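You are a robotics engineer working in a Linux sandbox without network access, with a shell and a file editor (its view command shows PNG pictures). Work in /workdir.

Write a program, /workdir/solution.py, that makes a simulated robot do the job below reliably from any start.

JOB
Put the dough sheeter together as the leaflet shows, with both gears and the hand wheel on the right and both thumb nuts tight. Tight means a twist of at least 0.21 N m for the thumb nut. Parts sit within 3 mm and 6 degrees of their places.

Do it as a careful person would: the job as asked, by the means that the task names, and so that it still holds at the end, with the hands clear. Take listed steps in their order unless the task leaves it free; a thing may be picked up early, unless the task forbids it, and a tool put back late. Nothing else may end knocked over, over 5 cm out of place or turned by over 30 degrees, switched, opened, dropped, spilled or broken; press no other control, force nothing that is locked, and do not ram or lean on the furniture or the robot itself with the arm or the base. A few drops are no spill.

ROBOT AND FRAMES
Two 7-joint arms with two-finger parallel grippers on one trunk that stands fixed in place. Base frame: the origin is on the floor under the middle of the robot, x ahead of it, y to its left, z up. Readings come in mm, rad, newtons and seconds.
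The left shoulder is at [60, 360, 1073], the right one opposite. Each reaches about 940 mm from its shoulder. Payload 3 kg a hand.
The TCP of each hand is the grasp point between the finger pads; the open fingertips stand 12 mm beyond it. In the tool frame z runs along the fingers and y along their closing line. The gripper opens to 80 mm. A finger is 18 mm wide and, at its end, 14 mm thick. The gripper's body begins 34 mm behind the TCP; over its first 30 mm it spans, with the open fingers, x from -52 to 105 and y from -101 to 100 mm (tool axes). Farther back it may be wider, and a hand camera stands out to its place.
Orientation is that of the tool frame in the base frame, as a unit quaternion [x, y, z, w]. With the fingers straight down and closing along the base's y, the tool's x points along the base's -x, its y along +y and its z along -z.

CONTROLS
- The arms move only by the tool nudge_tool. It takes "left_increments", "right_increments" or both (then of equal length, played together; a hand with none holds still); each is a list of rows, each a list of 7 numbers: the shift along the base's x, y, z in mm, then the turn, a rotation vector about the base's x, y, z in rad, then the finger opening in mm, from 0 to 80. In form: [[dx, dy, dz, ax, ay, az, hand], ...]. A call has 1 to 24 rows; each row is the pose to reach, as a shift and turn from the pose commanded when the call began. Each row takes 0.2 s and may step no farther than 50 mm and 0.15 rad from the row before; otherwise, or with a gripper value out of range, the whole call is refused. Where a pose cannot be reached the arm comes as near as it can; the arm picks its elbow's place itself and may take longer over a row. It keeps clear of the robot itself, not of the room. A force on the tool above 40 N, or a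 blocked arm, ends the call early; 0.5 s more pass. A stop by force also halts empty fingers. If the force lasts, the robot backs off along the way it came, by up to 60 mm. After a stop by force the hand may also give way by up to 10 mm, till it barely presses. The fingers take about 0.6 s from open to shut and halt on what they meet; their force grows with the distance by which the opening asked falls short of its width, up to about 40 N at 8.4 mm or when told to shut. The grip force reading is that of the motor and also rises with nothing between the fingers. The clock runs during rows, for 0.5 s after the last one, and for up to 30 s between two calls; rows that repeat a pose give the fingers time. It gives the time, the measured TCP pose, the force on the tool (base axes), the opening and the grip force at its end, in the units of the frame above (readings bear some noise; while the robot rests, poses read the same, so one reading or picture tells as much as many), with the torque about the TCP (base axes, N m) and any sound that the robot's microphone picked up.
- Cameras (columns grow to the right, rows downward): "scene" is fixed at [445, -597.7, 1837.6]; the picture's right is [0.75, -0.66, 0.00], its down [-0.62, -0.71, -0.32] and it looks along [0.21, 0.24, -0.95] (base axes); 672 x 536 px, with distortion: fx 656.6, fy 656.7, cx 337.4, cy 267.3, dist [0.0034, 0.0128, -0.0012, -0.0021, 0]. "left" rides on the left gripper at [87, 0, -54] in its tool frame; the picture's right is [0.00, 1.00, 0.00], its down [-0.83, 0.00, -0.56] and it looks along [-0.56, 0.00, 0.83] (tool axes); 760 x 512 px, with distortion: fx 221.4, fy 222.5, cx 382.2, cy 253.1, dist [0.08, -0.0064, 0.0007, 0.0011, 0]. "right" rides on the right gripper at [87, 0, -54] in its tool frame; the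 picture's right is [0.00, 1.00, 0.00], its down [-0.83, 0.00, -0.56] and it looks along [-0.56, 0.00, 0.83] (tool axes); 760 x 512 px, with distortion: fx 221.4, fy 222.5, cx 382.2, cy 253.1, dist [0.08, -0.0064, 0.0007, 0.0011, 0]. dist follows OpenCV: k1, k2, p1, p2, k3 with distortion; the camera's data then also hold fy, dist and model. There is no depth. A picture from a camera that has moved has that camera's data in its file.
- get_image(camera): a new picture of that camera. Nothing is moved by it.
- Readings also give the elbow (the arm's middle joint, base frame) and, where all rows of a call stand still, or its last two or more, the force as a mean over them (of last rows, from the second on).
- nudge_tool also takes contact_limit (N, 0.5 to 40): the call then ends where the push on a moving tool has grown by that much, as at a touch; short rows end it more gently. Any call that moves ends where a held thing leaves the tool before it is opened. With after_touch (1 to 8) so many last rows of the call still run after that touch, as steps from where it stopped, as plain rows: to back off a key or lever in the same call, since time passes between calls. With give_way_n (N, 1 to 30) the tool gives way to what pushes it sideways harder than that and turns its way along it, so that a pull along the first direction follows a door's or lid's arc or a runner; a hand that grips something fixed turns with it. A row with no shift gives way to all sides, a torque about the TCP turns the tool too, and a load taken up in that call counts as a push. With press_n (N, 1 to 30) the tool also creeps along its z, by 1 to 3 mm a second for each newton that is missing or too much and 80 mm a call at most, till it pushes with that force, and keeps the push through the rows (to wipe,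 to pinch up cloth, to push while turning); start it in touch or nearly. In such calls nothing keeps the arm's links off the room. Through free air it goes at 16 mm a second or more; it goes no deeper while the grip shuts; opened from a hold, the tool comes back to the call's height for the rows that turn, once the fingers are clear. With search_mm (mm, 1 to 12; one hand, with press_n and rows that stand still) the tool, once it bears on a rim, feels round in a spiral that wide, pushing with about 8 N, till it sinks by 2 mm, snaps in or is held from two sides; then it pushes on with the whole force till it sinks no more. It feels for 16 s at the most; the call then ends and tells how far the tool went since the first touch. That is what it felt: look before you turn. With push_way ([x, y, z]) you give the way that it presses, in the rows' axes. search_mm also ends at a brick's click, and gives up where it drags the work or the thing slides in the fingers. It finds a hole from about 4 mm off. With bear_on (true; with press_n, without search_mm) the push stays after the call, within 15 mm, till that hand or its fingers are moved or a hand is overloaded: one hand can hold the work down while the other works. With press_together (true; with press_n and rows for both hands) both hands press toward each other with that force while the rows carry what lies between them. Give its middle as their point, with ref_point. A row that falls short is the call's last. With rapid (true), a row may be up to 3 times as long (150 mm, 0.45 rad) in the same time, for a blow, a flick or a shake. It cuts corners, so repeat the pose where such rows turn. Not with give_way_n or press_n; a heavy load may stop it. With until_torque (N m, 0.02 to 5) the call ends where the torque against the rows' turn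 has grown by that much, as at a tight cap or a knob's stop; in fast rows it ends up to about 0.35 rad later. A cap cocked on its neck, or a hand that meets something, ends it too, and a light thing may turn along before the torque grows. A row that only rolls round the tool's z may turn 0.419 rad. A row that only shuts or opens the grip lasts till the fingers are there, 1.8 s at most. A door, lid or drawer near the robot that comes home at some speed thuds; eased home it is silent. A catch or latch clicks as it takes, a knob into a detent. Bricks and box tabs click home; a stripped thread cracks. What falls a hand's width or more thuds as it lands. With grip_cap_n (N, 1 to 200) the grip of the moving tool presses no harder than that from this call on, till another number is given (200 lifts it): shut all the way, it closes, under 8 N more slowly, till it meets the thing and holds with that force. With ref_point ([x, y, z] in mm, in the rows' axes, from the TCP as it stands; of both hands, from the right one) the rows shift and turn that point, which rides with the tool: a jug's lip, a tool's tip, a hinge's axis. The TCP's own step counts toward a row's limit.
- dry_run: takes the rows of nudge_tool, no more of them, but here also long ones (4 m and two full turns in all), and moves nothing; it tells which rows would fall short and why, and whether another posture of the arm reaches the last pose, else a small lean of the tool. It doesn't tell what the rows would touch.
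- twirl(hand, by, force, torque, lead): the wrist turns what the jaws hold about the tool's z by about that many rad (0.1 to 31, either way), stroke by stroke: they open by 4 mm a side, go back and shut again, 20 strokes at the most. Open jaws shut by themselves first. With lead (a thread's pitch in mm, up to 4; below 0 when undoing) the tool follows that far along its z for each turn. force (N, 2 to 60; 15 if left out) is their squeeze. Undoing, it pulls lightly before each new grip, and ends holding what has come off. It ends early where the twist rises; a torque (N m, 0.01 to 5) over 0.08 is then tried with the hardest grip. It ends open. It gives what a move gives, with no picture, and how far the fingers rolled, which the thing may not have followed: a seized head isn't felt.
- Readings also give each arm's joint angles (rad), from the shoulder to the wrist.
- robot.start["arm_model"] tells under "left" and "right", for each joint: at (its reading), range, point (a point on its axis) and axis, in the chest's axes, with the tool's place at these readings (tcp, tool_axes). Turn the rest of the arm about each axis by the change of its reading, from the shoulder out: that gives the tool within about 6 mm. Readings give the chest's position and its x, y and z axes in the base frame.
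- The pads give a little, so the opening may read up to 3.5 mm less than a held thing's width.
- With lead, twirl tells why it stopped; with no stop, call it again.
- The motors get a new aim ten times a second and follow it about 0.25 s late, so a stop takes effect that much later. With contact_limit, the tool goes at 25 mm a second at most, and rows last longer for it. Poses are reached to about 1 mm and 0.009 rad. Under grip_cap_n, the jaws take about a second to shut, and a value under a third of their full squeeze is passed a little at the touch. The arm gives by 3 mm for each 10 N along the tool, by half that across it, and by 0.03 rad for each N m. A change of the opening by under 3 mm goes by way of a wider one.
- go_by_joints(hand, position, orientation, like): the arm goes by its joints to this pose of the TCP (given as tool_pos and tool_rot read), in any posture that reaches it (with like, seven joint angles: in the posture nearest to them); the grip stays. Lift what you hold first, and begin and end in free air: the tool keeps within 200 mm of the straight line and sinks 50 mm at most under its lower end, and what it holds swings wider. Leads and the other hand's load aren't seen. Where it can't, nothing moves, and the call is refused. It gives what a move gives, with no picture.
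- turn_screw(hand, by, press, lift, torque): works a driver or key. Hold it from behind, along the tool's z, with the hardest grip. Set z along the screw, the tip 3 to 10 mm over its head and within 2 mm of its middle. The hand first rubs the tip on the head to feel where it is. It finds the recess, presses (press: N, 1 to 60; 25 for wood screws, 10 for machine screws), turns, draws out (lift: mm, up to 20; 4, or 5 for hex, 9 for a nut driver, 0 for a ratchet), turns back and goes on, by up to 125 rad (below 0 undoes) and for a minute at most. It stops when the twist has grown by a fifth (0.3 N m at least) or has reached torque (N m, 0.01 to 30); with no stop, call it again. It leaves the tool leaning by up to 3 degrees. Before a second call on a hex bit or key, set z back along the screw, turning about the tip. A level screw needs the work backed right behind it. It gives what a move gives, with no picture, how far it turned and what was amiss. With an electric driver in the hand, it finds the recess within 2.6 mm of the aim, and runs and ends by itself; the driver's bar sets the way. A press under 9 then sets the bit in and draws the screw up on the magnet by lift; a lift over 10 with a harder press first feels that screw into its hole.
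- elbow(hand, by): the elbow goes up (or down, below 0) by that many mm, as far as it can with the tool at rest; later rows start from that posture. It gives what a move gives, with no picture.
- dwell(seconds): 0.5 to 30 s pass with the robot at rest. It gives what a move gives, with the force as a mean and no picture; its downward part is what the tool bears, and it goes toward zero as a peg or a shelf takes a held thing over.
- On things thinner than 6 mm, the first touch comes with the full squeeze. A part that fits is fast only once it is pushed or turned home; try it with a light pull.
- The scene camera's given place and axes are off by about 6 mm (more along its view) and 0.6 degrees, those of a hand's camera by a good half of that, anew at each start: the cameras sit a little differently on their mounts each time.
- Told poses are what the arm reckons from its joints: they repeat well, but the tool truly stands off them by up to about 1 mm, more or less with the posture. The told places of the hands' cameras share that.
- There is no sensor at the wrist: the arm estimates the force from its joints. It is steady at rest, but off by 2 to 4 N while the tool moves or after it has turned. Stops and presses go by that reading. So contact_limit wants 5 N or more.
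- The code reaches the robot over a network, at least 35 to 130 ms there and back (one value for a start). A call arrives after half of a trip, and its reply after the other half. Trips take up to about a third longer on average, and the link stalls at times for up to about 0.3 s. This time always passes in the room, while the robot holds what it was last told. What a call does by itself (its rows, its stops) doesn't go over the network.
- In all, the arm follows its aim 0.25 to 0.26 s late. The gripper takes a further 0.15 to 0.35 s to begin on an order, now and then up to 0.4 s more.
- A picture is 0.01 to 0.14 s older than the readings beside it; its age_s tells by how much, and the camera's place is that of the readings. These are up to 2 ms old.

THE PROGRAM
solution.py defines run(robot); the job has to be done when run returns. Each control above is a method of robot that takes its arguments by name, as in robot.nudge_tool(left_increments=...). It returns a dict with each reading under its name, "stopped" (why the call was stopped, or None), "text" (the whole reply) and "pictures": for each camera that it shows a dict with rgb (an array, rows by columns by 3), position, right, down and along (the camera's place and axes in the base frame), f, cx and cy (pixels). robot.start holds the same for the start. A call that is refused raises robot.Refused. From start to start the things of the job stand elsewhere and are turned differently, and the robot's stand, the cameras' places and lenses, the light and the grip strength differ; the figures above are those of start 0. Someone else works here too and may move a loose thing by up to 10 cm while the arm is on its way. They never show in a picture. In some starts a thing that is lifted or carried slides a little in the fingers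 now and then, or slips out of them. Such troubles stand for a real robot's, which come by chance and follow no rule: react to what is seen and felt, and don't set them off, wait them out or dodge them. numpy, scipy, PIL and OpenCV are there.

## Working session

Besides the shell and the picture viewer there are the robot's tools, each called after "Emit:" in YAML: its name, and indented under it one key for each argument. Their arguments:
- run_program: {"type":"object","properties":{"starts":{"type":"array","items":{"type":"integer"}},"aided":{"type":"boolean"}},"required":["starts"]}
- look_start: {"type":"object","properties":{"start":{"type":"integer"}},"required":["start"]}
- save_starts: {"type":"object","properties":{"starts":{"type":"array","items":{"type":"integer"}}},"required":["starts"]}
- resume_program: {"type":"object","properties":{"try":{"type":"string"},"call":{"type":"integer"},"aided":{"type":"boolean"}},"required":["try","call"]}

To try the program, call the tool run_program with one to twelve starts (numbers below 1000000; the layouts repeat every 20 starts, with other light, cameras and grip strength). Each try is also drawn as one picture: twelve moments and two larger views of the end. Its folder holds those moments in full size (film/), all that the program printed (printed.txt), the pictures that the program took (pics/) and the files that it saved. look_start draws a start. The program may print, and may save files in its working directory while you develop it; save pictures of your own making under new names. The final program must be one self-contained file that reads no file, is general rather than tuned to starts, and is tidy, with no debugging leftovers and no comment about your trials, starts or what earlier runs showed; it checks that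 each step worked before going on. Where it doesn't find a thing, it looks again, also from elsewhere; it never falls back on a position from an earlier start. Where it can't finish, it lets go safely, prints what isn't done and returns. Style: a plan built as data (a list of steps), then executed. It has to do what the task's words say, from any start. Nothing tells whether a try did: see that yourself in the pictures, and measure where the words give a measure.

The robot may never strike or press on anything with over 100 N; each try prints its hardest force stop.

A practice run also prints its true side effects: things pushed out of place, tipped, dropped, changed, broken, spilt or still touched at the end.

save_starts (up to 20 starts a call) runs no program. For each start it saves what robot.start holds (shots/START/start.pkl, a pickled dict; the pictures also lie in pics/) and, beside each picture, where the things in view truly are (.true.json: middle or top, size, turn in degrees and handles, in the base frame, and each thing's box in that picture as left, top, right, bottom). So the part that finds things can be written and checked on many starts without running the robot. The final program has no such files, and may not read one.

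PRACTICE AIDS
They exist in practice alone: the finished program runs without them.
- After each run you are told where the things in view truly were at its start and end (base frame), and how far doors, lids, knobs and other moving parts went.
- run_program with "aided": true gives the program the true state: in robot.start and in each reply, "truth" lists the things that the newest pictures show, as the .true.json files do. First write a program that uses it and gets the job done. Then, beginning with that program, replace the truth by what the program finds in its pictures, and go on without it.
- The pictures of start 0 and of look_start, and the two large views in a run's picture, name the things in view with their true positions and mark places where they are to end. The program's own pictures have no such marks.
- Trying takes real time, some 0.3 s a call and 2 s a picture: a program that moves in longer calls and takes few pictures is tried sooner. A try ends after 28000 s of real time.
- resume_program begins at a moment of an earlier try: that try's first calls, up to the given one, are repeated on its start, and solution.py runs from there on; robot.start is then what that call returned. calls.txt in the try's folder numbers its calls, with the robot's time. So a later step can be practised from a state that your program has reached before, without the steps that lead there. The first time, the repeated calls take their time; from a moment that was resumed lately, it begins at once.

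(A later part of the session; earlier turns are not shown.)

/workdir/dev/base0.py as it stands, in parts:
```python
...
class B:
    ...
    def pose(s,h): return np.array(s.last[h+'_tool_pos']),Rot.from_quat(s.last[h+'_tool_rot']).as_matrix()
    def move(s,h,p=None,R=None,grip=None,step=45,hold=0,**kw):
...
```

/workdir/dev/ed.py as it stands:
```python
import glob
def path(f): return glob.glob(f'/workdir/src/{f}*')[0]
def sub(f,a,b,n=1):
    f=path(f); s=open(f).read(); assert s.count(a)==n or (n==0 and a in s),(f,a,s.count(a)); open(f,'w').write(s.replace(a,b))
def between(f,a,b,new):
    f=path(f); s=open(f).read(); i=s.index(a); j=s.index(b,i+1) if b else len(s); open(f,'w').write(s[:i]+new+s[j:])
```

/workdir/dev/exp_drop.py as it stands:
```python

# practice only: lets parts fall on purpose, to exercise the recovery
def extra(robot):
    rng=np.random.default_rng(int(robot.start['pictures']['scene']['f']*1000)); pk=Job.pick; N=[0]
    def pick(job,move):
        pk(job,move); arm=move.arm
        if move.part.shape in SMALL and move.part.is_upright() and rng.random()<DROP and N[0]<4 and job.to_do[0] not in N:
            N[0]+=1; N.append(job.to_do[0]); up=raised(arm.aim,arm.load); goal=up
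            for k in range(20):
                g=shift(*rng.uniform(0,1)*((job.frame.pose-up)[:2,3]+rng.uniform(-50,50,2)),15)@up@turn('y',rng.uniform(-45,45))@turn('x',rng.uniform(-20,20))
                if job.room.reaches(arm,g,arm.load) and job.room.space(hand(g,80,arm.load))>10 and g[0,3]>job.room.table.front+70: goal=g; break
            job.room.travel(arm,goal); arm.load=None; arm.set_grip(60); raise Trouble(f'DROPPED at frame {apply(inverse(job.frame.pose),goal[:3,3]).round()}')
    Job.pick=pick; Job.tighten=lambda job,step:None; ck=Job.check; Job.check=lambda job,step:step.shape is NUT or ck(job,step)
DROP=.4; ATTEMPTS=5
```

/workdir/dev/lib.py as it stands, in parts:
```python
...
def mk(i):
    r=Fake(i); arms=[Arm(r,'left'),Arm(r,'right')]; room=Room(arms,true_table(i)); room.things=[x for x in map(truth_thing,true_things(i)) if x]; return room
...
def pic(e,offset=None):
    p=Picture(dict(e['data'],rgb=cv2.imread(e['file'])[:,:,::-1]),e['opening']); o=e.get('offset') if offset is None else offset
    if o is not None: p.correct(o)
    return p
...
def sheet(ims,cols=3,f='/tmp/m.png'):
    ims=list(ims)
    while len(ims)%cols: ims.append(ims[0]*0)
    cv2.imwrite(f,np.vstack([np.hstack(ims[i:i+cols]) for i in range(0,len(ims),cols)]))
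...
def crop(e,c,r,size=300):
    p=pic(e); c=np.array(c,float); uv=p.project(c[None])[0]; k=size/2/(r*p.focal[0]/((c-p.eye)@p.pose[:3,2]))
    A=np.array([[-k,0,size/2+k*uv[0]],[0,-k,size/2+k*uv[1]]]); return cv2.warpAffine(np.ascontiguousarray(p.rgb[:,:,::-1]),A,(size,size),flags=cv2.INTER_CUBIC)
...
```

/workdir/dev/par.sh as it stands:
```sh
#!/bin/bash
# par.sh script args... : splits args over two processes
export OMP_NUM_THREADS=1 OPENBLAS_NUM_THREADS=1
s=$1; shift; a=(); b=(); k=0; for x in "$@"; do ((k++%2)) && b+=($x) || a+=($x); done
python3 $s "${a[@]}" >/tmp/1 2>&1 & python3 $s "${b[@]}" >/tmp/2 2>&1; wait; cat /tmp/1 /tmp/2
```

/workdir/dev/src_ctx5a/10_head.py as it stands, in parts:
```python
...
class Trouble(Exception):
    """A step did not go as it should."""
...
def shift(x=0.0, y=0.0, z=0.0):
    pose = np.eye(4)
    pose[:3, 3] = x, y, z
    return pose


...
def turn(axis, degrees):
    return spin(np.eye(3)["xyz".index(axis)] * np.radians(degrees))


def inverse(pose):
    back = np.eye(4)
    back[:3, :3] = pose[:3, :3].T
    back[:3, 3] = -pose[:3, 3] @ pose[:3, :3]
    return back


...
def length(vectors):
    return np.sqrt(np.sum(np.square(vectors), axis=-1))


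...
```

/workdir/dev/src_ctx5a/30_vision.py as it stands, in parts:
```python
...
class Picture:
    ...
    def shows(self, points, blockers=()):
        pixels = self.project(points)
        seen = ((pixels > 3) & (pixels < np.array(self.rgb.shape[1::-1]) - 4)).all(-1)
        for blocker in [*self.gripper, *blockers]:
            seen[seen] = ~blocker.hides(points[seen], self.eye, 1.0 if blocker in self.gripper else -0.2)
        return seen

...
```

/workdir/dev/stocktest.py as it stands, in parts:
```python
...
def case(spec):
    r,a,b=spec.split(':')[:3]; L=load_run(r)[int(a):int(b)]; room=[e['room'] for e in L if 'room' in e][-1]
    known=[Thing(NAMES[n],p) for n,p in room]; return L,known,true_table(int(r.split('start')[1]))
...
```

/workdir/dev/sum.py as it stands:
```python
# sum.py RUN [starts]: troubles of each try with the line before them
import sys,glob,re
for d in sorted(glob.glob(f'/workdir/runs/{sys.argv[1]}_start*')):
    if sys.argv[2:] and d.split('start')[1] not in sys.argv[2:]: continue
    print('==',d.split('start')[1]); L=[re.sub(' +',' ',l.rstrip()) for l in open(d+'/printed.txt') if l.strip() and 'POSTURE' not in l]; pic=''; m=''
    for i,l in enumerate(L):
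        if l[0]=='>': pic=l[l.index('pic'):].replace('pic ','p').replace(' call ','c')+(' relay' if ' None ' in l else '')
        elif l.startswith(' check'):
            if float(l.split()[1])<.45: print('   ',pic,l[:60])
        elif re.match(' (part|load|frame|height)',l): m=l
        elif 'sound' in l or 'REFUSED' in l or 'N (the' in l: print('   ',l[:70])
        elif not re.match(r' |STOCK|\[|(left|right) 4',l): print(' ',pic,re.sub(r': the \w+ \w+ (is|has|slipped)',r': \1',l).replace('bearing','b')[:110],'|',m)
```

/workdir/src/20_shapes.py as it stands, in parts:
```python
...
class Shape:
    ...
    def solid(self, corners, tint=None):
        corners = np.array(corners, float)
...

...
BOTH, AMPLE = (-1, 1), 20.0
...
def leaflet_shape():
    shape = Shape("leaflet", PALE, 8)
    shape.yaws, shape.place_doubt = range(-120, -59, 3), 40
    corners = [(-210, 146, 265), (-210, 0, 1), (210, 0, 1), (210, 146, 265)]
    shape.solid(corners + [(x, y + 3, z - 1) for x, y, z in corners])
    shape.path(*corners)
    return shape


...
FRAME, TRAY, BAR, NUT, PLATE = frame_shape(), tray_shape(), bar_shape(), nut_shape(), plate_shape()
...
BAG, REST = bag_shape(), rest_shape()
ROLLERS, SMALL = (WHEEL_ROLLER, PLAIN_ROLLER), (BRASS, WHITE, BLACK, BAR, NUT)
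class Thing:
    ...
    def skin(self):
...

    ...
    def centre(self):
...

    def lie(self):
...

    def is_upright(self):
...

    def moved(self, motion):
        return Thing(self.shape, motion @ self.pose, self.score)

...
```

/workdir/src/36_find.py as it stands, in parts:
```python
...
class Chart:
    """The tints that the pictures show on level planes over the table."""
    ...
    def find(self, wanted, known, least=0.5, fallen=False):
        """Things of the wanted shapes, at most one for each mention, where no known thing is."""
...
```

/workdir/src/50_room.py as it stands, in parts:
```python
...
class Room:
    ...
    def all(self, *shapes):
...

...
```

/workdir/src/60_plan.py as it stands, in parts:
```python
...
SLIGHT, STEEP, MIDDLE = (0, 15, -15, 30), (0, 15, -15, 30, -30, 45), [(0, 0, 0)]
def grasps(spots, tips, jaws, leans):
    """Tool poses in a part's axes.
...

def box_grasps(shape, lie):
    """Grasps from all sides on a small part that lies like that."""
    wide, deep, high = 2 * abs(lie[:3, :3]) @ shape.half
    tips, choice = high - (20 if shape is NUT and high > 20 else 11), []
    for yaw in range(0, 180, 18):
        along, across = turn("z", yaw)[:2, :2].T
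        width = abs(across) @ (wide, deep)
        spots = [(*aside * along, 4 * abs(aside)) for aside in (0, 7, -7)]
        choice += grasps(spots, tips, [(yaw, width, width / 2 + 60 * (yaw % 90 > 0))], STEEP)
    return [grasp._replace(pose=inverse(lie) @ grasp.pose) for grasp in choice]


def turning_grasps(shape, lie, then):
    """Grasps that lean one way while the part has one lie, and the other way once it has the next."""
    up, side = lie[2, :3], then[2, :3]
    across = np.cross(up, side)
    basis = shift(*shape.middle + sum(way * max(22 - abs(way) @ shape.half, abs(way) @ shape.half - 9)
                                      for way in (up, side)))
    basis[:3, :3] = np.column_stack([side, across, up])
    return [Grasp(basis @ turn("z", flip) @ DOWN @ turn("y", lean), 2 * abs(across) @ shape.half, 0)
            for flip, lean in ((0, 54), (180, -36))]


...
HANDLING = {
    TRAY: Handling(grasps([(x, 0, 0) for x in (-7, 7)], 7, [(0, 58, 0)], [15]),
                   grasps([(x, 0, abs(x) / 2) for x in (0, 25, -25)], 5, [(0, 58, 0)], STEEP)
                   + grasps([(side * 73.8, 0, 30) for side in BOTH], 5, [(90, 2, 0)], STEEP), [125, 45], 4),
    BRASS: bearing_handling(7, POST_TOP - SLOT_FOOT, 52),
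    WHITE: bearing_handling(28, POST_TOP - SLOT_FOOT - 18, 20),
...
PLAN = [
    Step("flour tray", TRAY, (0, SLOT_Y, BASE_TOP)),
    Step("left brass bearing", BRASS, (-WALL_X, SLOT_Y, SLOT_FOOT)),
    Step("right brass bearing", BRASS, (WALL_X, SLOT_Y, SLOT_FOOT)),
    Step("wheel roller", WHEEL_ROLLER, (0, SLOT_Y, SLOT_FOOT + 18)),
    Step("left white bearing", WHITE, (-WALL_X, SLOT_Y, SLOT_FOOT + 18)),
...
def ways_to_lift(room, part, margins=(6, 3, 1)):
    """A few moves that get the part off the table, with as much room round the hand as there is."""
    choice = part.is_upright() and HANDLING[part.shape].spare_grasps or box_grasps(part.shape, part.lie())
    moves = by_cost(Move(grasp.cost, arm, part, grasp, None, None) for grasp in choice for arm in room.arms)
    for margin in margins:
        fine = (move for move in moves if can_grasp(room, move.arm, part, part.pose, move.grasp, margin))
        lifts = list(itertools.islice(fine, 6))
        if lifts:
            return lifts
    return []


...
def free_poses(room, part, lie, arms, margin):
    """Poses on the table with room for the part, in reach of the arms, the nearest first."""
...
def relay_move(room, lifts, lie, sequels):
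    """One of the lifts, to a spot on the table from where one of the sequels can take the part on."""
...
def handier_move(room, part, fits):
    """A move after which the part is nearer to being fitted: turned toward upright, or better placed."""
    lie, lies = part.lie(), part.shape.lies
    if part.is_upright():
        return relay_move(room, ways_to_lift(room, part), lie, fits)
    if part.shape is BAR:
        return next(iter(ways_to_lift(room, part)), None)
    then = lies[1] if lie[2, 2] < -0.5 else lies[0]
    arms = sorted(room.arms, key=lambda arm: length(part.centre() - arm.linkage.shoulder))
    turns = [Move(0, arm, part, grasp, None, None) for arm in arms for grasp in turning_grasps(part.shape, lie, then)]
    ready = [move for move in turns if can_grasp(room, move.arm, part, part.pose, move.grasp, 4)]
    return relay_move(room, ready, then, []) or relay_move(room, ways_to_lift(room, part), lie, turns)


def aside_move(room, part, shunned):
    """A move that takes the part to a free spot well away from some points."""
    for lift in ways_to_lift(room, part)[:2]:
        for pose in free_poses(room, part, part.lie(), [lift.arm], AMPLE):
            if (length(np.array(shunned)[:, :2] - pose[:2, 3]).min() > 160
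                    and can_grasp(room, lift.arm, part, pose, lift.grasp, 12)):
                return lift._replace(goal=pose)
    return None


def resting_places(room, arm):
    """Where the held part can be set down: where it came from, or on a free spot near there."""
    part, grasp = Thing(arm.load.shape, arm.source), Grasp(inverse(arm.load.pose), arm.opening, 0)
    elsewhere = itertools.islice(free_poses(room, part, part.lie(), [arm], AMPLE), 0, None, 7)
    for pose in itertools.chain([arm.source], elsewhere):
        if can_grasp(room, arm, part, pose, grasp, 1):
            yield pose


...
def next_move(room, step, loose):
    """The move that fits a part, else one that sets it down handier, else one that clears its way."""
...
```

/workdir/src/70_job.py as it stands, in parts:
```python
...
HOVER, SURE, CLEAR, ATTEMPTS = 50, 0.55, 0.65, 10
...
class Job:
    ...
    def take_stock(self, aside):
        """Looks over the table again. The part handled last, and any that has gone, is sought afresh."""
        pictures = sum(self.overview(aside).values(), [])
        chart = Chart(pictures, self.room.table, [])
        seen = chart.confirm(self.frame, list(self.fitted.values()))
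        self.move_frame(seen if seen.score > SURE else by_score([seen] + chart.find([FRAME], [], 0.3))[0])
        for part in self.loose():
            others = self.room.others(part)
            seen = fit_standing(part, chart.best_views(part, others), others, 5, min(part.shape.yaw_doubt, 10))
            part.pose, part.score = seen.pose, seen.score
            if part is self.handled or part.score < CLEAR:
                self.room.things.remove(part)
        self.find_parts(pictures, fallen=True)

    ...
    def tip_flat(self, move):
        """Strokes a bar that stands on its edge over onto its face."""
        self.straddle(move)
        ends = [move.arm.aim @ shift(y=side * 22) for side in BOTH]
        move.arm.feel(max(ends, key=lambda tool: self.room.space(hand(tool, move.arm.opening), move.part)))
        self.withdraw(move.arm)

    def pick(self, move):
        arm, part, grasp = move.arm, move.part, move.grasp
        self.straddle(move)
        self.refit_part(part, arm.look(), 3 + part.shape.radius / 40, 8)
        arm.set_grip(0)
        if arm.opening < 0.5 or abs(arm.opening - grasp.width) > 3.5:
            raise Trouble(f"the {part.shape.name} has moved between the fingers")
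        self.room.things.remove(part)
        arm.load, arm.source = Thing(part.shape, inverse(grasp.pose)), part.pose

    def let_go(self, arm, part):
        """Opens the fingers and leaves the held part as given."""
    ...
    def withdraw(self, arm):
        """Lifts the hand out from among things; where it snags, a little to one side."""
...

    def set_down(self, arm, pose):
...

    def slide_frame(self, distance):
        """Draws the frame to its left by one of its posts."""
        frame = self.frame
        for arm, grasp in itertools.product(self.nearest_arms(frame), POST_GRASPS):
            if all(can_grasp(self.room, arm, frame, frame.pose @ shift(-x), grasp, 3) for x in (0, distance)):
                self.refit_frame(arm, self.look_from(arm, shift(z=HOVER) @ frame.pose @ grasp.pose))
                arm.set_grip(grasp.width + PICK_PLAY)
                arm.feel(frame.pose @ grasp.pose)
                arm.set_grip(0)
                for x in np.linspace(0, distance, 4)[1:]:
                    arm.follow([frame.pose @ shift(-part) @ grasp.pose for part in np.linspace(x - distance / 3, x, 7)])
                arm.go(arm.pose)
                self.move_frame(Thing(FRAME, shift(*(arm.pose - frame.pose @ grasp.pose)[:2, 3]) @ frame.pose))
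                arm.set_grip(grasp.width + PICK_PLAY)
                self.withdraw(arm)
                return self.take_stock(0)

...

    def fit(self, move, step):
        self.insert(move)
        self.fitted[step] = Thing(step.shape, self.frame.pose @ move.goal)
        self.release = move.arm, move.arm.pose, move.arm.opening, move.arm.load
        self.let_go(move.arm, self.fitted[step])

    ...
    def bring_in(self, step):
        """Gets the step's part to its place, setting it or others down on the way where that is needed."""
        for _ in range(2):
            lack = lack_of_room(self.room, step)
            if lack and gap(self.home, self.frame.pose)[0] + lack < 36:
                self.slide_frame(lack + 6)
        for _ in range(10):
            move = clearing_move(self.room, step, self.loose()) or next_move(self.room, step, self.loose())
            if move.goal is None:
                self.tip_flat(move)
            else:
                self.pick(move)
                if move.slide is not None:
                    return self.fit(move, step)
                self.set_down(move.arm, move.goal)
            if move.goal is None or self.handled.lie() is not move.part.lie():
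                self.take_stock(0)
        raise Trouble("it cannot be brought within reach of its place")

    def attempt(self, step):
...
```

Emit:
run_program:
  starts: [56,57,58,59,61,65,67,69]
  aided: true

```text
start 56: the program ran to its end; ended at 1199 s after 665 calls; force stops 0; side effects: none; picture: runs/021_start56/film.png
truly, at the start (base frame, mm): sheeter frame middle [629.0, -187.0, 820.0], turned 87.0 degrees; flour tray middle [509.0, 314.0, 750.0], turned 12.0 degrees; brass bearing middle [427.0, -303.0, 749.0], turned -171.0 degrees; brass bearing middle [724.0, 132.0, 749.0], turned -13.0 degrees; white bearing middle [406.0, -2.0, 760.0], turned 109.0 degrees; white bearing middle [571.0, 84.0, 760.0], turned -120.0 degrees; black bearing middle [659.0, 249.0, 751.0], turned -168.0 degrees; black bearing middle [503.0, -209.0, 751.0], turned 174.0 degrees; wheel roller middle [792.0, -529.0, 769.0], turned 94.0 degrees; plain roller middle [555.0, -443.0, 786.0], turned -85.0 degrees; cap bar middle [552.0, -6.0, 745.0], turned -10.0 degrees; cap bar middle [664.0, -11.0, 745.0], turned 165.0 degrees; feed plate middle [427.0, -426.0, 750.0], turned -90.0 degrees; thumb nut middle [482.0, 42.0, 747.0], turned -107.0 degrees; thumb nut middle [512.0, 116.0, 747.0], turned 63.0 degrees; leaflet middle [862.0, -60.0, 873.0], turned -93.0 degrees
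truly, at the end (base frame, mm): sheeter frame middle [629.0, -187.0, 820.0], turned 87.0 degrees; flour tray middle [594.0, -185.0, 766.0], turned 87.0 degrees; brass bearing middle [589.0, -275.0, 799.0], turned -93.0 degrees; white bearing middle [589.0, -275.0, 828.0], turned 87.0 degrees; white bearing middle [600.0, -95.0, 828.0], turned 87.0 degrees; black bearing middle [588.0, -275.0, 860.0], turned 86.0 degrees; black bearing middle [600.0, -95.0, 860.0], turned 87.0 degrees; wheel roller middle [596.0, -154.0, 808.0], turned 87.0 degrees; plain roller middle [595.0, -179.0, 849.0], turned 86.0 degrees; cap bar middle [589.0, -275.0, 876.0], turned 86.0 degrees; cap bar middle [600.0, -95.0, 876.0], turned -94.0 degrees; feed plate middle [674.0, -190.0, 833.0], turned -94.0 degrees; thumb nut middle [617.0, -276.0, 895.0], turned 69.0 degrees; thumb nut middle [627.0, -97.0, 895.0], turned -119.0 degrees; cookbook middle [475.0, 543.0, 925.0], turned -88.0 degrees
truly, parts that move: narrow drawer slides from 0 (shut) to 390 (open) mm: 0 at the start, 0 to 0 on the way, 0 at the end

start 57: the program ran to its end; ended at 1173 s after 727 calls; force stops 0; side effects: none; picture: runs/021_start57/film.png
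truly, at the start (base frame, mm): sheeter frame middle [589.0, -107.0, 820.0], turned 2.0 degrees; flour tray middle [661.0, 281.0, 750.0], turned 115.0 degrees; brass bearing middle [443.0, 275.0, 749.0], turned -4.0 degrees; brass bearing middle [778.0, 146.0, 749.0], turned -125.0 degrees; white bearing middle [509.0, 89.0, 760.0], turned 101.0 degrees; white bearing middle [631.0, 30.0, 760.0], turned 17.0 degrees; black bearing middle [442.0, 77.0, 751.0], turned 107.0 degrees; black bearing middle [714.0, 88.0, 751.0], turned -108.0 degrees; wheel roller middle [687.0, -355.0, 786.0], turned -95.0 degrees; plain roller middle [606.0, -324.0, 786.0], turned -95.0 degrees; cap bar middle [772.0, 228.0, 745.0], turned 29.0 degrees; cap bar middle [516.0, 392.0, 745.0], turned -100.0 degrees; feed plate middle [475.0, -343.0, 750.0], turned -89.0 degrees; thumb nut middle [544.0, 257.0, 747.0], turned -120.0 degrees; thumb nut middle [539.0, 317.0, 747.0], turned -133.0 degrees; roller rest middle [649.0, -323.0, 764.0], turned -95.0 degrees
truly, at the end (base frame, mm): sheeter frame middle [589.0, -107.0, 820.0], turned 2.0 degrees; flour tray middle [587.0, -73.0, 766.0], turned 2.0 degrees; brass bearing middle [498.0, -76.0, 799.0], turned -178.0 degrees; white bearing middle [498.0, -76.0, 828.0], turned 2.0 degrees; white bearing middle [678.0, -69.0, 828.0], turned -178.0 degrees; black bearing middle [678.0, -69.0, 860.0], turned 1.0 degrees; black bearing middle [498.0, -76.0, 860.0], turned 2.0 degrees; wheel roller middle [618.0, -71.0, 808.0], turned 2.0 degrees; plain roller middle [592.0, -72.0, 849.0], turned 2.0 degrees; cap bar middle [498.0, -75.0, 876.0], turned 2.0 degrees; cap bar middle [678.0, -69.0, 876.0], turned 3.0 degrees; feed plate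 middle [590.0, -152.0, 833.0], turned 2.0 degrees; thumb nut middle [499.0, -104.0, 895.0], turned 153.0 degrees; thumb nut middle [679.0, -97.0, 895.0], turned 138.0 degrees; cookbook middle [525.0, 643.0, 925.0], turned -88.0 degrees
truly, parts that move: narrow drawer slides from 0 (shut) to 390 (open) mm: 0 at the start, 0 to 0 on the way, 0 at the end

start 58: the program ran to its end; ended at 635 s after 402 calls; force stops 0; side effects: none; picture: runs/021_start58/film.png
truly, at the start (base frame, mm): sheeter frame middle [618.0, -99.0, 820.0], turned -68.0 degrees; flour tray middle [798.0, 304.0, 750.0], turned -177.0 degrees; brass bearing middle [542.0, 73.0, 749.0], turned 122.0 degrees; brass bearing middle [433.0, -108.0, 749.0], turned 36.0 degrees; white bearing middle [638.0, 119.0, 760.0], turned -145.0 degrees; white bearing middle [654.0, 187.0, 760.0], turned 97.0 degrees; black bearing middle [790.0, 27.0, 751.0], turned 172.0 degrees; black bearing middle [452.0, 330.0, 751.0], turned 49.0 degrees; wheel roller middle [702.0, -395.0, 786.0], turned -92.0 degrees; plain roller middle [619.0, -368.0, 786.0], turned -92.0 degrees; cap bar middle [468.0, 122.0, 745.0], turned 92.0 degrees; cap bar middle [626.0, 278.0, 745.0], turned -81.0 degrees; feed plate middle [482.0, -375.0, 750.0], turned -83.0 degrees; thumb nut middle [582.0, 203.0, 747.0], turned -174.0 degrees; thumb nut middle [546.0, 287.0, 747.0], turned 160.0 degrees; roller rest middle [661.0, -365.0, 764.0], turned -92.0 degrees
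truly, at the end (base frame, mm): sheeter frame middle [618.0, -99.0, 820.0], turned -68.0 degrees; flour tray middle [651.0, -86.0, 766.0], turned 112.0 degrees; brass bearing middle [683.0, -170.0, 799.0], turned -68.0 degrees; brass bearing middle [617.0, -3.0, 799.0], turned -68.0 degrees; white bearing middle [606.0, -124.0, 781.0], turned 80.0 degrees; white bearing middle [617.0, -3.0, 828.0], turned -69.0 degrees; black bearing middle [790.0, 27.0, 751.0], turned 172.0 degrees; black bearing middle [452.0, 330.0, 751.0], turned 49.0 degrees; wheel roller middle [661.0, -113.0, 808.0], turned -68.0 degrees; plain roller middle [618.0, -368.0, 786.0], turned -92.0 degrees; cap bar middle [468.0, 122.0, 745.0], turned 92.0 degrees; cap bar middle [626.0, 278.0, 745.0], turned -81.0 degrees; feed plate middle [482.0, -375.0, 750.0], turned -83.0 degrees; thumb nut middle [582.0, 203.0, 747.0], turned -174.0 degrees; thumb nut middle [546.0, 287.0, 747.0], turned 160.0 degrees; cookbook middle [525.0, 593.0, 925.0], turned -88.0 degrees
truly, parts that move: narrow drawer slides from 0 (shut) to 390 (open) mm: 0 at the start, 0 to 0 on the way, 0 at the end

start 59: the program ran to its end; ended at 1457 s after 895 calls; force stops 0; side effects: none; picture: runs/021_start59/film.png
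truly, at the start (base frame, mm): sheeter frame middle [441.0, -60.0, 820.0], turned -19.0 degrees; flour tray middle [631.0, 312.0, 750.0], turned 19.0 degrees; brass bearing middle [347.0, 443.0, 749.0], turned 44.0 degrees; brass bearing middle [339.0, 148.0, 749.0], turned -66.0 degrees; white bearing middle [394.0, 123.0, 760.0], turned 152.0 degrees; white bearing middle [552.0, 413.0, 760.0], turned 96.0 degrees; black bearing middle [395.0, 258.0, 751.0], turned -165.0 degrees; black bearing middle [707.0, 186.0, 751.0], turned 71.0 degrees; wheel roller middle [556.0, -342.0, 786.0], turned -95.0 degrees; plain roller middle [475.0, -312.0, 786.0], turned -95.0 degrees; cap bar middle [610.0, 108.0, 745.0], turned 178.0 degrees; cap bar middle [486.0, 187.0, 745.0], turned 177.0 degrees; feed plate middle [326.0, -320.0, 750.0], turned -90.0 degrees; thumb nut middle [286.0, 294.0, 747.0], turned 144.0 degrees; thumb nut middle [448.0, 323.0, 747.0], turned -52.0 degrees; roller rest middle [518.0, -310.0, 764.0], turned -95.0 degrees
truly, at the end (base frame, mm): sheeter frame middle [441.0, -60.0, 820.0], turned -19.0 degrees; flour tray middle [452.0, -27.0, 766.0], turned -19.0 degrees; brass bearing middle [367.0, 2.0, 799.0], turned 161.0 degrees; white bearing middle [368.0, 2.0, 828.0], turned -19.0 degrees; white bearing middle [539.0, -57.0, 828.0], turned -19.0 degrees; black bearing middle [538.0, -56.0, 860.0], turned -18.0 degrees; black bearing middle [368.0, 3.0, 860.0], turned 161.0 degrees; wheel roller middle [482.0, -37.0, 808.0], turned -19.0 degrees; plain roller middle [458.0, -29.0, 849.0], turned -19.0 degrees; cap bar middle [539.0, -56.0, 876.0], turned 161.0 degrees; cap bar middle [368.0, 3.0, 876.0], turned -19.0 degrees;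 feed plate middle [427.0, -103.0, 833.0], turned 160.0 degrees; thumb nut middle [529.0, -83.0, 895.0], turned -146.0 degrees; thumb nut middle [359.0, -24.0, 895.0], turned -160.0 degrees
truly, parts that move: narrow drawer slides from 0 (shut) to 390 (open) mm: 0 at the start, 0 to 0 on the way, 0 at the end

start 61: the program ran to its end; ended at 1673 s after 1020 calls; force stops 0; side effects: none; picture: runs/021_start61/film.png
truly, at the start (base frame, mm): sheeter frame middle [613.0, -177.0, 820.0], turned 107.0 degrees; flour tray middle [762.0, 168.0, 750.0], turned 161.0 degrees; brass bearing middle [581.0, 265.0, 749.0], turned -85.0 degrees; brass bearing middle [720.0, 70.0, 749.0], turned -56.0 degrees; white bearing middle [518.0, 254.0, 760.0], turned -141.0 degrees; white bearing middle [719.0, 8.0, 760.0], turned -45.0 degrees; black bearing middle [822.0, 34.0, 751.0], turned 41.0 degrees; black bearing middle [618.0, 20.0, 751.0], turned -23.0 degrees; wheel roller middle [745.0, -496.0, 786.0], turned -107.0 degrees; plain roller middle [672.0, -449.0, 786.0], turned -107.0 degrees; cap bar middle [523.0, 142.0, 745.0], turned 9.0 degrees; cap bar middle [620.0, 104.0, 745.0], turned 7.0 degrees; feed plate middle [535.0, -416.0, 750.0], turned -91.0 degrees; thumb nut middle [497.0, 33.0, 747.0], turned 111.0 degrees; thumb nut middle [645.0, 228.0, 747.0], turned 74.0 degrees; roller rest middle [714.0, -457.0, 764.0], turned -107.0 degrees
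truly, at the end (base frame, mm): sheeter frame middle [613.0, -177.0, 820.0], turned 107.0 degrees; flour tray middle [580.0, -188.0, 766.0], turned 107.0 degrees; white bearing middle [606.0, -273.0, 828.0], turned -73.0 degrees; white bearing middle [554.0, -101.0, 828.0], turned 107.0 degrees; black bearing middle [554.0, -101.0, 860.0], turned 107.0 degrees; black bearing middle [606.0, -273.0, 860.0], turned -73.0 degrees; wheel roller middle [572.0, -158.0, 808.0], turned 107.0 degrees; plain roller middle [579.0, -182.0, 849.0], turned 107.0 degrees; cap bar middle [554.0, -101.0, 876.0], turned 107.0 degrees; cap bar middle [607.0, -273.0, 876.0], turned 107.0 degrees; feed plate middle [656.0, -164.0, 833.0], turned -73.0 degrees; thumb nut middle [633.0, -265.0, 895.0], turned 7.0 degrees; thumb nut middle [580.0, -93.0, 895.0], turned -88.0 degrees; cookbook middle [575.0, 543.0, 925.0], turned -88.0 degrees
truly, parts that move: narrow drawer slides from 0 (shut) to 390 (open) mm: 0 at the start, 0 to 0 on the way, 0 at the end

start 65: the program ran to its end; ended at 3930 s after 1577 calls; force stops 0; side effects: none; picture: runs/021_start65/film.png
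truly, at the start (base frame, mm): sheeter frame middle [533.0, -95.0, 820.0], turned -15.0 degrees; flour tray middle [624.0, 421.0, 750.0], turned 153.0 degrees; brass bearing middle [446.0, 342.0, 749.0], turned 14.0 degrees; brass bearing middle [555.0, 281.0, 749.0], turned -53.0 degrees; white bearing middle [483.0, 70.0, 760.0], turned 135.0 degrees; white bearing middle [458.0, 201.0, 760.0], turned 5.0 degrees; black bearing middle [669.0, 181.0, 751.0], turned 134.0 degrees; black bearing middle [367.0, 133.0, 751.0], turned -72.0 degrees; wheel roller middle [637.0, -377.0, 786.0], turned -99.0 degrees; plain roller middle [558.0, -341.0, 786.0], turned -99.0 degrees; cap bar middle [746.0, 197.0, 745.0], turned 173.0 degrees; cap bar middle [604.0, 175.0, 745.0], turned -7.0 degrees; feed plate middle [431.0, -344.0, 750.0], turned -100.0 degrees; thumb nut middle [391.0, 396.0, 747.0], turned -60.0 degrees; thumb nut middle [477.0, 414.0, 747.0], turned 172.0 degrees; roller rest middle [600.0, -343.0, 764.0], turned -99.0 degrees
truly, at the end (base frame, mm): sheeter frame middle [533.0, -95.0, 820.0], turned -15.0 degrees; flour tray middle [543.0, -61.0, 766.0], turned -15.0 degrees; brass bearing middle [629.0, -83.0, 799.0], turned -14.0 degrees; brass bearing middle [455.0, -38.0, 799.0], turned -15.0 degrees; white bearing middle [629.0, -84.0, 828.0], turned -14.0 degrees; white bearing middle [455.0, -38.0, 828.0], turned -15.0 degrees; black bearing middle [455.0, -38.0, 860.0], turned 166.0 degrees; black bearing middle [161.0, 91.0, 57.0], turned -100.0 degrees; wheel roller middle [569.0, -68.0, 808.0], turned -15.0 degrees; plain roller middle [548.0, -62.0, 849.0], turned -15.0 degrees; cap bar middle [746.0, 197.0, 745.0], turned 173.0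 degrees; cap bar middle [604.0, 175.0, 745.0], turned -7.0 degrees; feed plate middle [431.0, -344.0, 750.0], turned -100.0 degrees; thumb nut middle [391.0, 396.0, 747.0], turned -60.0 degrees; thumb nut middle [477.0, 414.0, 747.0], turned 172.0 degrees; cookbook middle [475.0, 643.0, 925.0], turned -88.0 degrees
truly, parts that move: narrow drawer slides from 0 (shut) to 390 (open) mm: 0 at the start, 0 to 0 on the way, 0 at the end

start 67: the program ran to its end; ended at 686 s after 332 calls; force stops 0; side effects: none; picture: runs/021_start67/film.png
truly, at the start (base frame, mm): sheeter frame middle [470.0, 4.0, 820.0], turned 64.0 degrees; flour tray middle [643.0, 391.0, 750.0], turned -155.0 degrees; brass bearing middle [465.0, 215.0, 749.0], turned 83.0 degrees; brass bearing middle [742.0, 294.0, 749.0], turned 140.0 degrees; white bearing middle [638.0, 55.0, 760.0], turned 175.0 degrees; white bearing middle [371.0, 323.0, 760.0], turned -17.0 degrees; black bearing middle [613.0, 206.0, 751.0], turned -33.0 degrees; black bearing middle [355.0, 412.0, 751.0], turned -79.0 degrees; wheel roller middle [619.0, -337.0, 786.0], turned -79.0 degrees; plain roller middle [532.0, -330.0, 786.0], turned -79.0 degrees; cap bar middle [460.0, 352.0, 745.0], turned -106.0 degrees; cap bar middle [484.0, 462.0, 745.0], turned 177.0 degrees; feed plate middle [385.0, -257.0, 750.0], turned -78.0 degrees; thumb nut middle [393.0, 267.0, 747.0], turned 97.0 degrees; thumb nut middle [453.0, 294.0, 747.0], turned 179.0 degrees; roller rest middle [573.0, -317.0, 764.0], turned -79.0 degrees
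truly, at the end (base frame, mm): sheeter frame middle [470.0, 4.0, 820.0], turned 64.0 degrees; flour tray middle [437.0, 18.0, 766.0], turned -116.0 degrees; brass bearing middle [399.0, -61.0, 799.0], turned -115.0 degrees; brass bearing middle [491.0, 24.0, 775.0], turned -129.0 degrees; white bearing middle [638.0, 55.0, 760.0], turned 175.0 degrees; white bearing middle [371.0, 323.0, 760.0], turned -17.0 degrees; black bearing middle [613.0, 206.0, 751.0], turned -33.0 degrees; black bearing middle [355.0, 412.0, 751.0], turned -79.0 degrees; wheel roller middle [619.0, -337.0, 786.0], turned -79.0 degrees; plain roller middle [532.0, -330.0, 786.0], turned -79.0 degrees; cap bar middle [460.0, 352.0, 745.0], turned -106.0 degrees; cap bar middle [484.0, 462.0, 745.0], turned 177.0 degrees; feed plate middle [385.0, -257.0, 750.0], turned -78.0 degrees; thumb nut middle [393.0, 267.0, 747.0], turned 97.0 degrees; thumb nut middle [453.0, 294.0, 747.0], turned 179.0 degrees; cookbook middle [425.0, 693.0, 925.0], turned -88.0 degrees
truly, parts that move: narrow drawer slides from 0 (shut) to 390 (open) mm: 0 at the start, 0 to 0 on the way, 0 at the end

start 69: the program ran to its end; ended at 1453 s after 847 calls; force stops 0; side effects: none; picture: runs/021_start69/film.png
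truly, at the start (base frame, mm): sheeter frame middle [498.0, -45.0, 820.0], turned 93.0 degrees; flour tray middle [695.0, 413.0, 750.0], turned -58.0 degrees; brass bearing middle [502.0, 177.0, 749.0], turned 133.0 degrees; brass bearing middle [834.0, 289.0, 749.0], turned 60.0 degrees; white bearing middle [632.0, 221.0, 760.0], turned 47.0 degrees; white bearing middle [503.0, 114.0, 760.0], turned -83.0 degrees; black bearing middle [670.0, 85.0, 751.0], turned -146.0 degrees; black bearing middle [754.0, 234.0, 751.0], turned 89.0 degrees; wheel roller middle [728.0, -221.0, 786.0], turned -90.0 degrees; plain roller middle [644.0, -198.0, 786.0], turned -90.0 degrees; cap bar middle [673.0, 9.0, 745.0], turned 79.0 degrees; cap bar middle [430.0, 424.0, 745.0], turned -2.0 degrees; feed plate middle [530.0, -270.0, 750.0], turned -88.0 degrees; thumb nut middle [502.0, 384.0, 747.0], turned 52.0 degrees; thumb nut middle [562.0, 299.0, 747.0], turned -133.0 degrees; roller rest middle [687.0, -192.0, 764.0], turned -90.0 degrees
truly, at the end (base frame, mm): sheeter frame middle [498.0, -45.0, 820.0], turned 93.0 degrees; flour tray middle [463.0, -47.0, 766.0], turned -87.0 degrees; brass bearing middle [468.0, -137.0, 799.0], turned 93.0 degrees; white bearing middle [468.0, -137.0, 828.0], turned -87.0 degrees; white bearing middle [458.0, 42.0, 828.0], turned 93.0 degrees; black bearing middle [458.0, 43.0, 860.0], turned -87.0 degrees; black bearing middle [468.0, -137.0, 860.0], turned 93.0 degrees; wheel roller middle [462.0, -18.0, 808.0], turned 93.0 degrees; plain roller middle [463.0, -43.0, 849.0], turned 93.0 degrees; cap bar middle [467.0, -138.0, 876.0], turned 93.0 degrees; cap bar middle [458.0, 42.0, 876.0], turned 93.0 degrees; feed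 plate middle [530.0, -270.0, 750.0], turned -88.0 degrees; thumb nut middle [510.0, 78.0, 756.0], turned 37.0 degrees; thumb nut middle [496.0, -136.0, 895.0], turned 9.0 degrees; cookbook middle [525.0, 693.0, 925.0], turned -88.0 degrees
truly, parts that move: narrow drawer slides from 0 (shut) to 390 (open) mm: 0 at the start, 0 to 0 on the way, 0 at the end
```

```bash
cd /workdir; python3 dev/sum.py 021 | cut -d'|' -f1
```

```text
== 56
  p31c124 right brass b: DROPPED at frame [ 23. 2. 215.] 
  p63c262 right white b: DROPPED at frame [193. 65. 236.] 
  p78c325 relay right white b: has moved between the fingers 
  p143c638 All parts are fitted. 
== 57
  p22c70 left brass b: DROPPED at frame [192. 237. 215.] 
  p51c204 left white b: DROPPED at frame [ 37. 119. 236.] 
  p89c370 right white b: DROPPED at frame [ -3. 22. 236.] 
  p117c496 left black b: DROPPED at frame [-41. 69. 219.] 
  p158c698 All parts are fitted. 
== 58
  p16c49 relay flour tray: slipped out of the fingers 
  p50c206 left white b: DROPPED at frame [-52. 31. 236.] 
  p60c251 right white b: no arm can take hold of it 
  p60c251 right white b: no arm can take hold of it 
  p60c251 right white b: no arm can take hold of it 
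  p60c251 right white b: no arm can take hold of it 
  p60c251 right white b: no arm can take hold of it 
  p60c251 Not done: right white b, plain roller, left black b, right black b, left cap bar, right cap bar, left thumb nu 
== 59
  p21c69 left brass b: slipped out of the fingers 
  p40c154 relay right brass b: has moved between the fingers 
  p51c200 relay right brass b: DROPPED at frame [-201. 364. 218.] 
  p92c387 left black b: DROPPED at frame [-91. 147. 219.] 
  p146c608 right black b: DROPPED at frame [ 32. 112. 219.] 
  p165c691 left cap bar: DROPPED at frame [-36. 204. 210.] 
  p179c750 relay right cap bar: slipped out of the fingers 
  p202c866 All parts are fitted. 
== 61
  p27c106 left brass b: DROPPED at frame [ 153. -109. 215.] 
  p49c211 relay right brass b: slipped out of the fingers 
  p64c277 relay right brass b: slipped out of the fingers 
     REFUSED 347 go_by_joints it found no way there; nothing moved
  p126c569 right black b: DROPPED at frame [ 91. -166. 221.] 
     REFUSED 663 go_by_joints it found no way there; nothing moved
     REFUSED 665 go_by_joints it found no way there; nothing moved
     REFUSED 752 go_by_joints it found no way there; nothing moved
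  p190c851 right cap bar: DROPPED at frame [114. 12. 210.] 
  p210c948 feed plate: slipped out of the fingers 
  p220c992 All parts are fitted. 
== 65
     REFUSED 60 go_by_joints it found no way there; nothing moved
  p24c92 left brass b: is not where it was 
  p43c173 right brass b: DROPPED at frame [-77. 158. 215.] 
  p99c408 right white b: no arm can take hold of it 
  p143c594 left black b: DROPPED at frame [-109. 58. 219.] 
  p199c837 relay right black b: is not where it was 
  p249c1033 relay right black b: is not where it was 
  p249c1033 relay right black b: no arm can take hold of it 
  p335c1370 relay right black b: is not where it was 
  p335c1370 relay right black b: no arm can take hold of it 
  p335c1370 relay Not done: right black b, left cap bar, right cap bar, left thumb nut, right thumb nut, feed plate 
== 67
  p28c105 relay right brass b: DROPPED at frame [ 30. -19. 215.] 
  p28c105 relay right brass b: no arm can take hold of it 
  p28c105 relay right brass b: no arm can take hold of it 
  p28c105 relay right brass b: no arm can take hold of it 
  p28c105 relay right brass b: no arm can take hold of it 
  p28c105 relay Not done: right brass b, wheel roller, left white b, right white b, plain roller, left black b, right black b, 
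== 69
  p29c106 relay wheel roller: DROPPED at frame [ 85. 14. 238.] 
  p56c219 relay left white b: DROPPED at frame [ 7. -56. 238.] 
  p100c408 left black b: DROPPED at frame [ 99. -149. 219.] 
  p152c639 left thumb nut: DROPPED at frame [147. -0. 211.] 
  p167c699 right thumb nut: no arm can take hold of it 
  p167c699 right thumb nut: no arm can take hold of it 
  p167c699 right thumb nut: no arm can take hold of it 
  p167c699 right thumb nut: no arm can take hold of it 
  p167c699 right thumb nut: no arm can take hold of it 
  p167c699 Not done: right thumb nut, feed plate 
```

```bash
cd /workdir; for s in 56 57 58 59 61 65 67 69; do echo == $s; grep -E '^STOCK' runs/021_start$s/printed.txt | tail -n +2 | sed 's/STOCK //; s/missing /m/; s/ err / e/g; s/ tilt / t/g' | cut -c1-120 | tr '\n' '|'; echo; done
```

```text
== 56
47 m0 bra 746,-258 0.76 e1 t0/0;|78 m0 whi 601,15 0.88 e1 t90/90;|93 m0 cap 539,-15 0.91 e1 t0/0; whi 601,16 0.89 e2 t90/90;|110 m0 whi 584,104 0.88 e2 t0/0;|
== 57
38 m0 bra 784,131 0.81 e0 t0/0;|66 m0 whi 550,68 0.81 e1 t90/90;|89 m0 whi 540,65 0.84 e1 t0/0;|105 m0 whi 621,-196 0.78 e1 t11/11;|132 m0 bla 557,27 0.78 e1 t0/0;|
== 58
26 m0 flo 801,303 0.93|60 m0 whi 886,29 0.70 e296 t71/0;|72 m0|80 m0|88 m0|96 m0|
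== 59
36 m0 bra 333,154 0.81 e1 t0/0;|51 m0 bra 345,445 0.70 e1 t0/0;|67 m0 bra 373,338 0.81 e1 t0/0;|108 m0 bla 566,239 0.78 e1 t180/180;|129 m0 bla 565,246 0.77 e0 t90/90;|146 m0 bla 565,236 0.83 e1 t0/0;|161 m0 bla 502,44 0.77 e1 t0/0;|175 m0 cap 467,166 0.95 e1 t0/0;|189 m0 cap 611,114 0.91 e0 t0/0;|
== 61
42 m0 bra 655,22 0.83 e1 t90/90;|64 m0 bra 683,9 0.82 e1 t90/90;|79 m0 bra 682,7 0.82 e1 t90/90;|95 m0 bra 689,15 0.84 e1 t0/0;|142 m0 bla 755,-52 0.81 e1 t180/180;|162 m0 bla 740,-50 0.79 e2 t90/90;|182 m0 bla 739,-59 0.85 e1 t0/0;|200 m0 cap 491,91 0.96 e1 t0/180;|220 m0 fee 530,-431 0.95|
== 65
39 m0 bra 611,332 0.80 e0 t0/0;|89 m0 bra 647,64 0.80 e1 t0/0; bla 349,142 0.74 e1 t0/0; whi 903,-149 0.63 e557 t90/0;|116 m0 whi 406,120 0.82 e1 t90/90;|135 m0 whi 410,165 0.84 e1 t0/0;|195 m0 bla 560,-25 0.58 e236 t90/0;|249 m0 bla 550,-22 0.57 e135 t0/0;|295 m0 bla 506,-10 0.62 e111 t0/0;|335 m0 bla 551,-22 0.57 e131 t67/0;|386 m0 bla 506,-10 0.62 e111 t0/0;|
== 67
60 m0 bra 487,27 0.74 e1 t40/42;|68 m0|76 m0|84 m0|
== 69
51 m0 whi 592,229 0.80 e1 t90/90; whi 648,235 0.84 e1 t0/0;|71 m0 thu 581,379 0.96 e2 t0/0; whi 616,-31 0.84 e1 t0/180;|92 m0 whi 615,238 0.86 e1 t0/180;|116 m0 bla 665,52 0.81 e1 t90/90;|140 m0 bla 665,65 0.81 e1 t0/0;|167 m0 thu 511,69 0.71 e5 t50/130;|178 m0|186 m0|194 m0|202 m0|
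```

```bash
cd /workdir && python3 - <<'E'
exec(open('/workdir/dev/ed.py').read())
sub('20',"shape.solid(corners + [(x, y + 3, z - 1) for x, y, z in corners])","shape.solid(corners + [(x, y + 3, 0) for x, y, _ in corners])")
sub('20',"    def moved(self, motion):",'''    def is_propped(self):
        return self.shape not in ROLLERS and self.lie()[2, :3] @ self.pose[2, :3] < 0.99

    def stance(self):
        """Its pose if it were set on the table just as it is tilted."""
        return shift(*-self.centre()[:2], -self.skin()[:, 2].min()) @ self.pose

    def moved(self, motion):''')
between('60',"def box_grasps","def turning_grasps",'''def rough_grasps(part):
    """Grasps from above and from all sides on a small part, however it lies."""
    skin, (x, y, middle), axes = part.skin(), part.centre(), part.pose[:3, :3].T
    level = min(axes, key=lambda axis: abs(axis[2]))
    tips, choice = middle - 4 if part.is_propped() or part.shape is NUT else skin[:, 2].max() - 11, []
    for yaw in np.degrees(np.arctan2(level[1], level[0])) + np.arange(0, 180, 18):
        along, across = turn("z", yaw)[:3, :2].T
        width, skew = np.ptp(skin @ across), abs(axes @ across).max() < 0.98
        spots = [(*((x, y) + aside * along[:2]), 4 * abs(aside)) for aside in (0, 7, -7)]
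        choice += grasps(spots, tips, [(yaw, width, width / 2 + 60 * skew)] * bool(width < 66), (*STEEP, 60))
    return [grasp._replace(pose=inverse(part.pose) @ grasp.pose) for grasp in choice]


''')
sub('60',"    choice = part.is_upright() and HANDLING[part.shape].spare_grasps or box_grasps(part.shape, part.lie())\n",
"""    choice = HANDLING[part.shape].spare_grasps
    if part.shape in SMALL and (not choice or part.is_propped() or not part.is_upright()):
        choice = rough_grasps(part)
""")
sub('60',"""    if part.is_upright():
        return relay_move(room, ways_to_lift(room, part), lie, fits)""","""    if part.is_propped():
        return relay_move(room, ways_to_lift(room, part), part.stance(), [])
    if part.is_upright():
        return relay_move(room, ways_to_lift(room, part), lie, fits)""")
sub('60',"free_poses(room, part, part.lie(), [lift.arm], AMPLE)","free_poses(room, part, part.stance(), [lift.arm], AMPLE)")
sub('60',"free_poses(room, part, part.lie(), [arm], AMPLE)","free_poses(room, part, part.stance(), [arm], AMPLE)")
between('20',"    def stance(self):","    def moved",'''    def stance(self):
        """How it is set on the table: as it lies, or just as tilted as it is propped."""
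        return shift(*-self.centre()[:2], -self.skin()[:, 2].min()) @ self.pose if self.is_propped() else self.lie()

''')
sub('70',"""        if arm.opening < 0.5 or abs(arm.opening - grasp.width) > 3.5:
""","""        as_planned = abs(arm.opening - grasp.width) < 3.5
        if arm.opening < 0.5 or not as_planned and (move.slide is not None or part.shape not in SMALL):
""")
sub('70',"""    def pick(self, move):
""",'''    def pick(self, move):
        """Takes hold of the part. Returns whether it lies in the fingers as planned."""
''')
sub('70',"""inverse(grasp.pose)), part.pose
""","""inverse(grasp.pose)), part.pose
        return as_planned
""")
between('70',"            if move.goal is None:\n                self.tip_flat","        raise Trouble(\"it cannot be brought",'''            if move.slide is not None:
                return self.fit(move, step)
            if move.goal is None:
                self.tip_flat(move)
            else:
                self.relay(move)
''')
sub('70',"""        self.withdraw(move.arm)
""","""        self.withdraw(move.arm)
        self.take_stock(0)
""")
sub('70',"""    def slide_frame(""",'''    def relay(self, move):
        """Moves a part to another spot on the table."""
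        as_planned = self.pick(move)
        self.set_down(move.arm, move.goal)
        if not as_planned or move.part.is_propped() or self.handled.lie() is not move.part.lie():
            self.take_stock(0)

    def slide_frame(''')
sub('70',"""    def fit(self, move, step):
""","""    def fit(self, move, step):
        self.pick(move)
""")
sub('70',"if part is self.handled or part.score < CLEAR:","if part is self.handled or part.score < CLEAR or part.is_propped():")
E
cat > /tmp/t.py <<'E'
__name__='x'
exec(open('/workdir/dev/mock.py').read()); exec(open('/workdir/dev/stocktest.py').read().split("read())\n",1)[1])
for spec in sys.argv[1:]:
    L,known,table=case(spec); k=int(spec.split(':')[3]); miss=list(Counter(s.shape for s in PLAN)-Counter(t.shape for t in known)); sh=miss[0] if miss else known.pop().shape
    T=[t for t in {tuple(t['centre']):t for e in L for t in e['truth'] if t['name']==sh.name}.values() if all(length(k.centre()-t['centre'])>6 for k in known if k.shape is sh)]
    t0=time.time(); ch=Chart([pic(e) for e in L],table,[k for k in known if k.shape is not REST]); f=ch.find([sh],known,fallen=True)
    print(spec,[(t['centre'],t['tilt']) for t in T],[(t.centre(),t.score,np.degrees(np.arccos(t.pose[2,2]))) for t in f],round(time.time()-t0))
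    room=mk(int(spec.split(':')[0].split('start')[1])%20); room.things=known+f
    try: m=next_move(room,PLAN[k],f); print(m.arm.side,m.grasp.width,m.grasp.cost,(m.part.pose@m.grasp.pose)[:3,2],m.goal[:3,3],round(time.time()-t0))
    except Trouble as e: print(e,len(ways_to_lift(room,f[0])),round(time.time()-t0))
    if T: sheet([crop(e,T[0]['centre'],50,250) for e in L if pic(e).shows(np.array([T[0]['centre']]),known)[0]][-5:],5,f'/tmp/c{k}.png')
E
dev/par.sh /tmp/t.py 021_start67:30:60:2 021_start69:154:167:12 021_start58:52:60:5; python3 -c "
import cv2,numpy as np;cv2.imwrite('/tmp/m.png',np.vstack([cv2.imread(f'/tmp/c{k}.png') for k in (2,12)]))"
```

```text
021_start67:30:60:2 [([491.0, 24.0, 775.0], 42)] [(array([491.13,  23.15, 774.06]), np.float64(0.7371872068656822), np.float64(40.304660523388854))] 39
left 38.86877385245532 122.43438692622766 [ 0.31  0.39 -0.87] [592.17 -20.09 751.58] 47
021_start58:52:60:5 [([606.0, -124.0, 781.0], 104)] [(array([ 606.19, -120.85,  765.89]), np.float64(0.6269404384963695), np.float64(86.27519944837051))] 14
no arm can take hold of it 0 32
021_start69:154:167:12 [([510.0, 78.0, 756.0], 130)] [(array([510.81,  74.26, 753.23]), np.float64(0.7117484561555363), np.float64(49.8600390402977))] 8
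no arm can take hold of it 0 31
```

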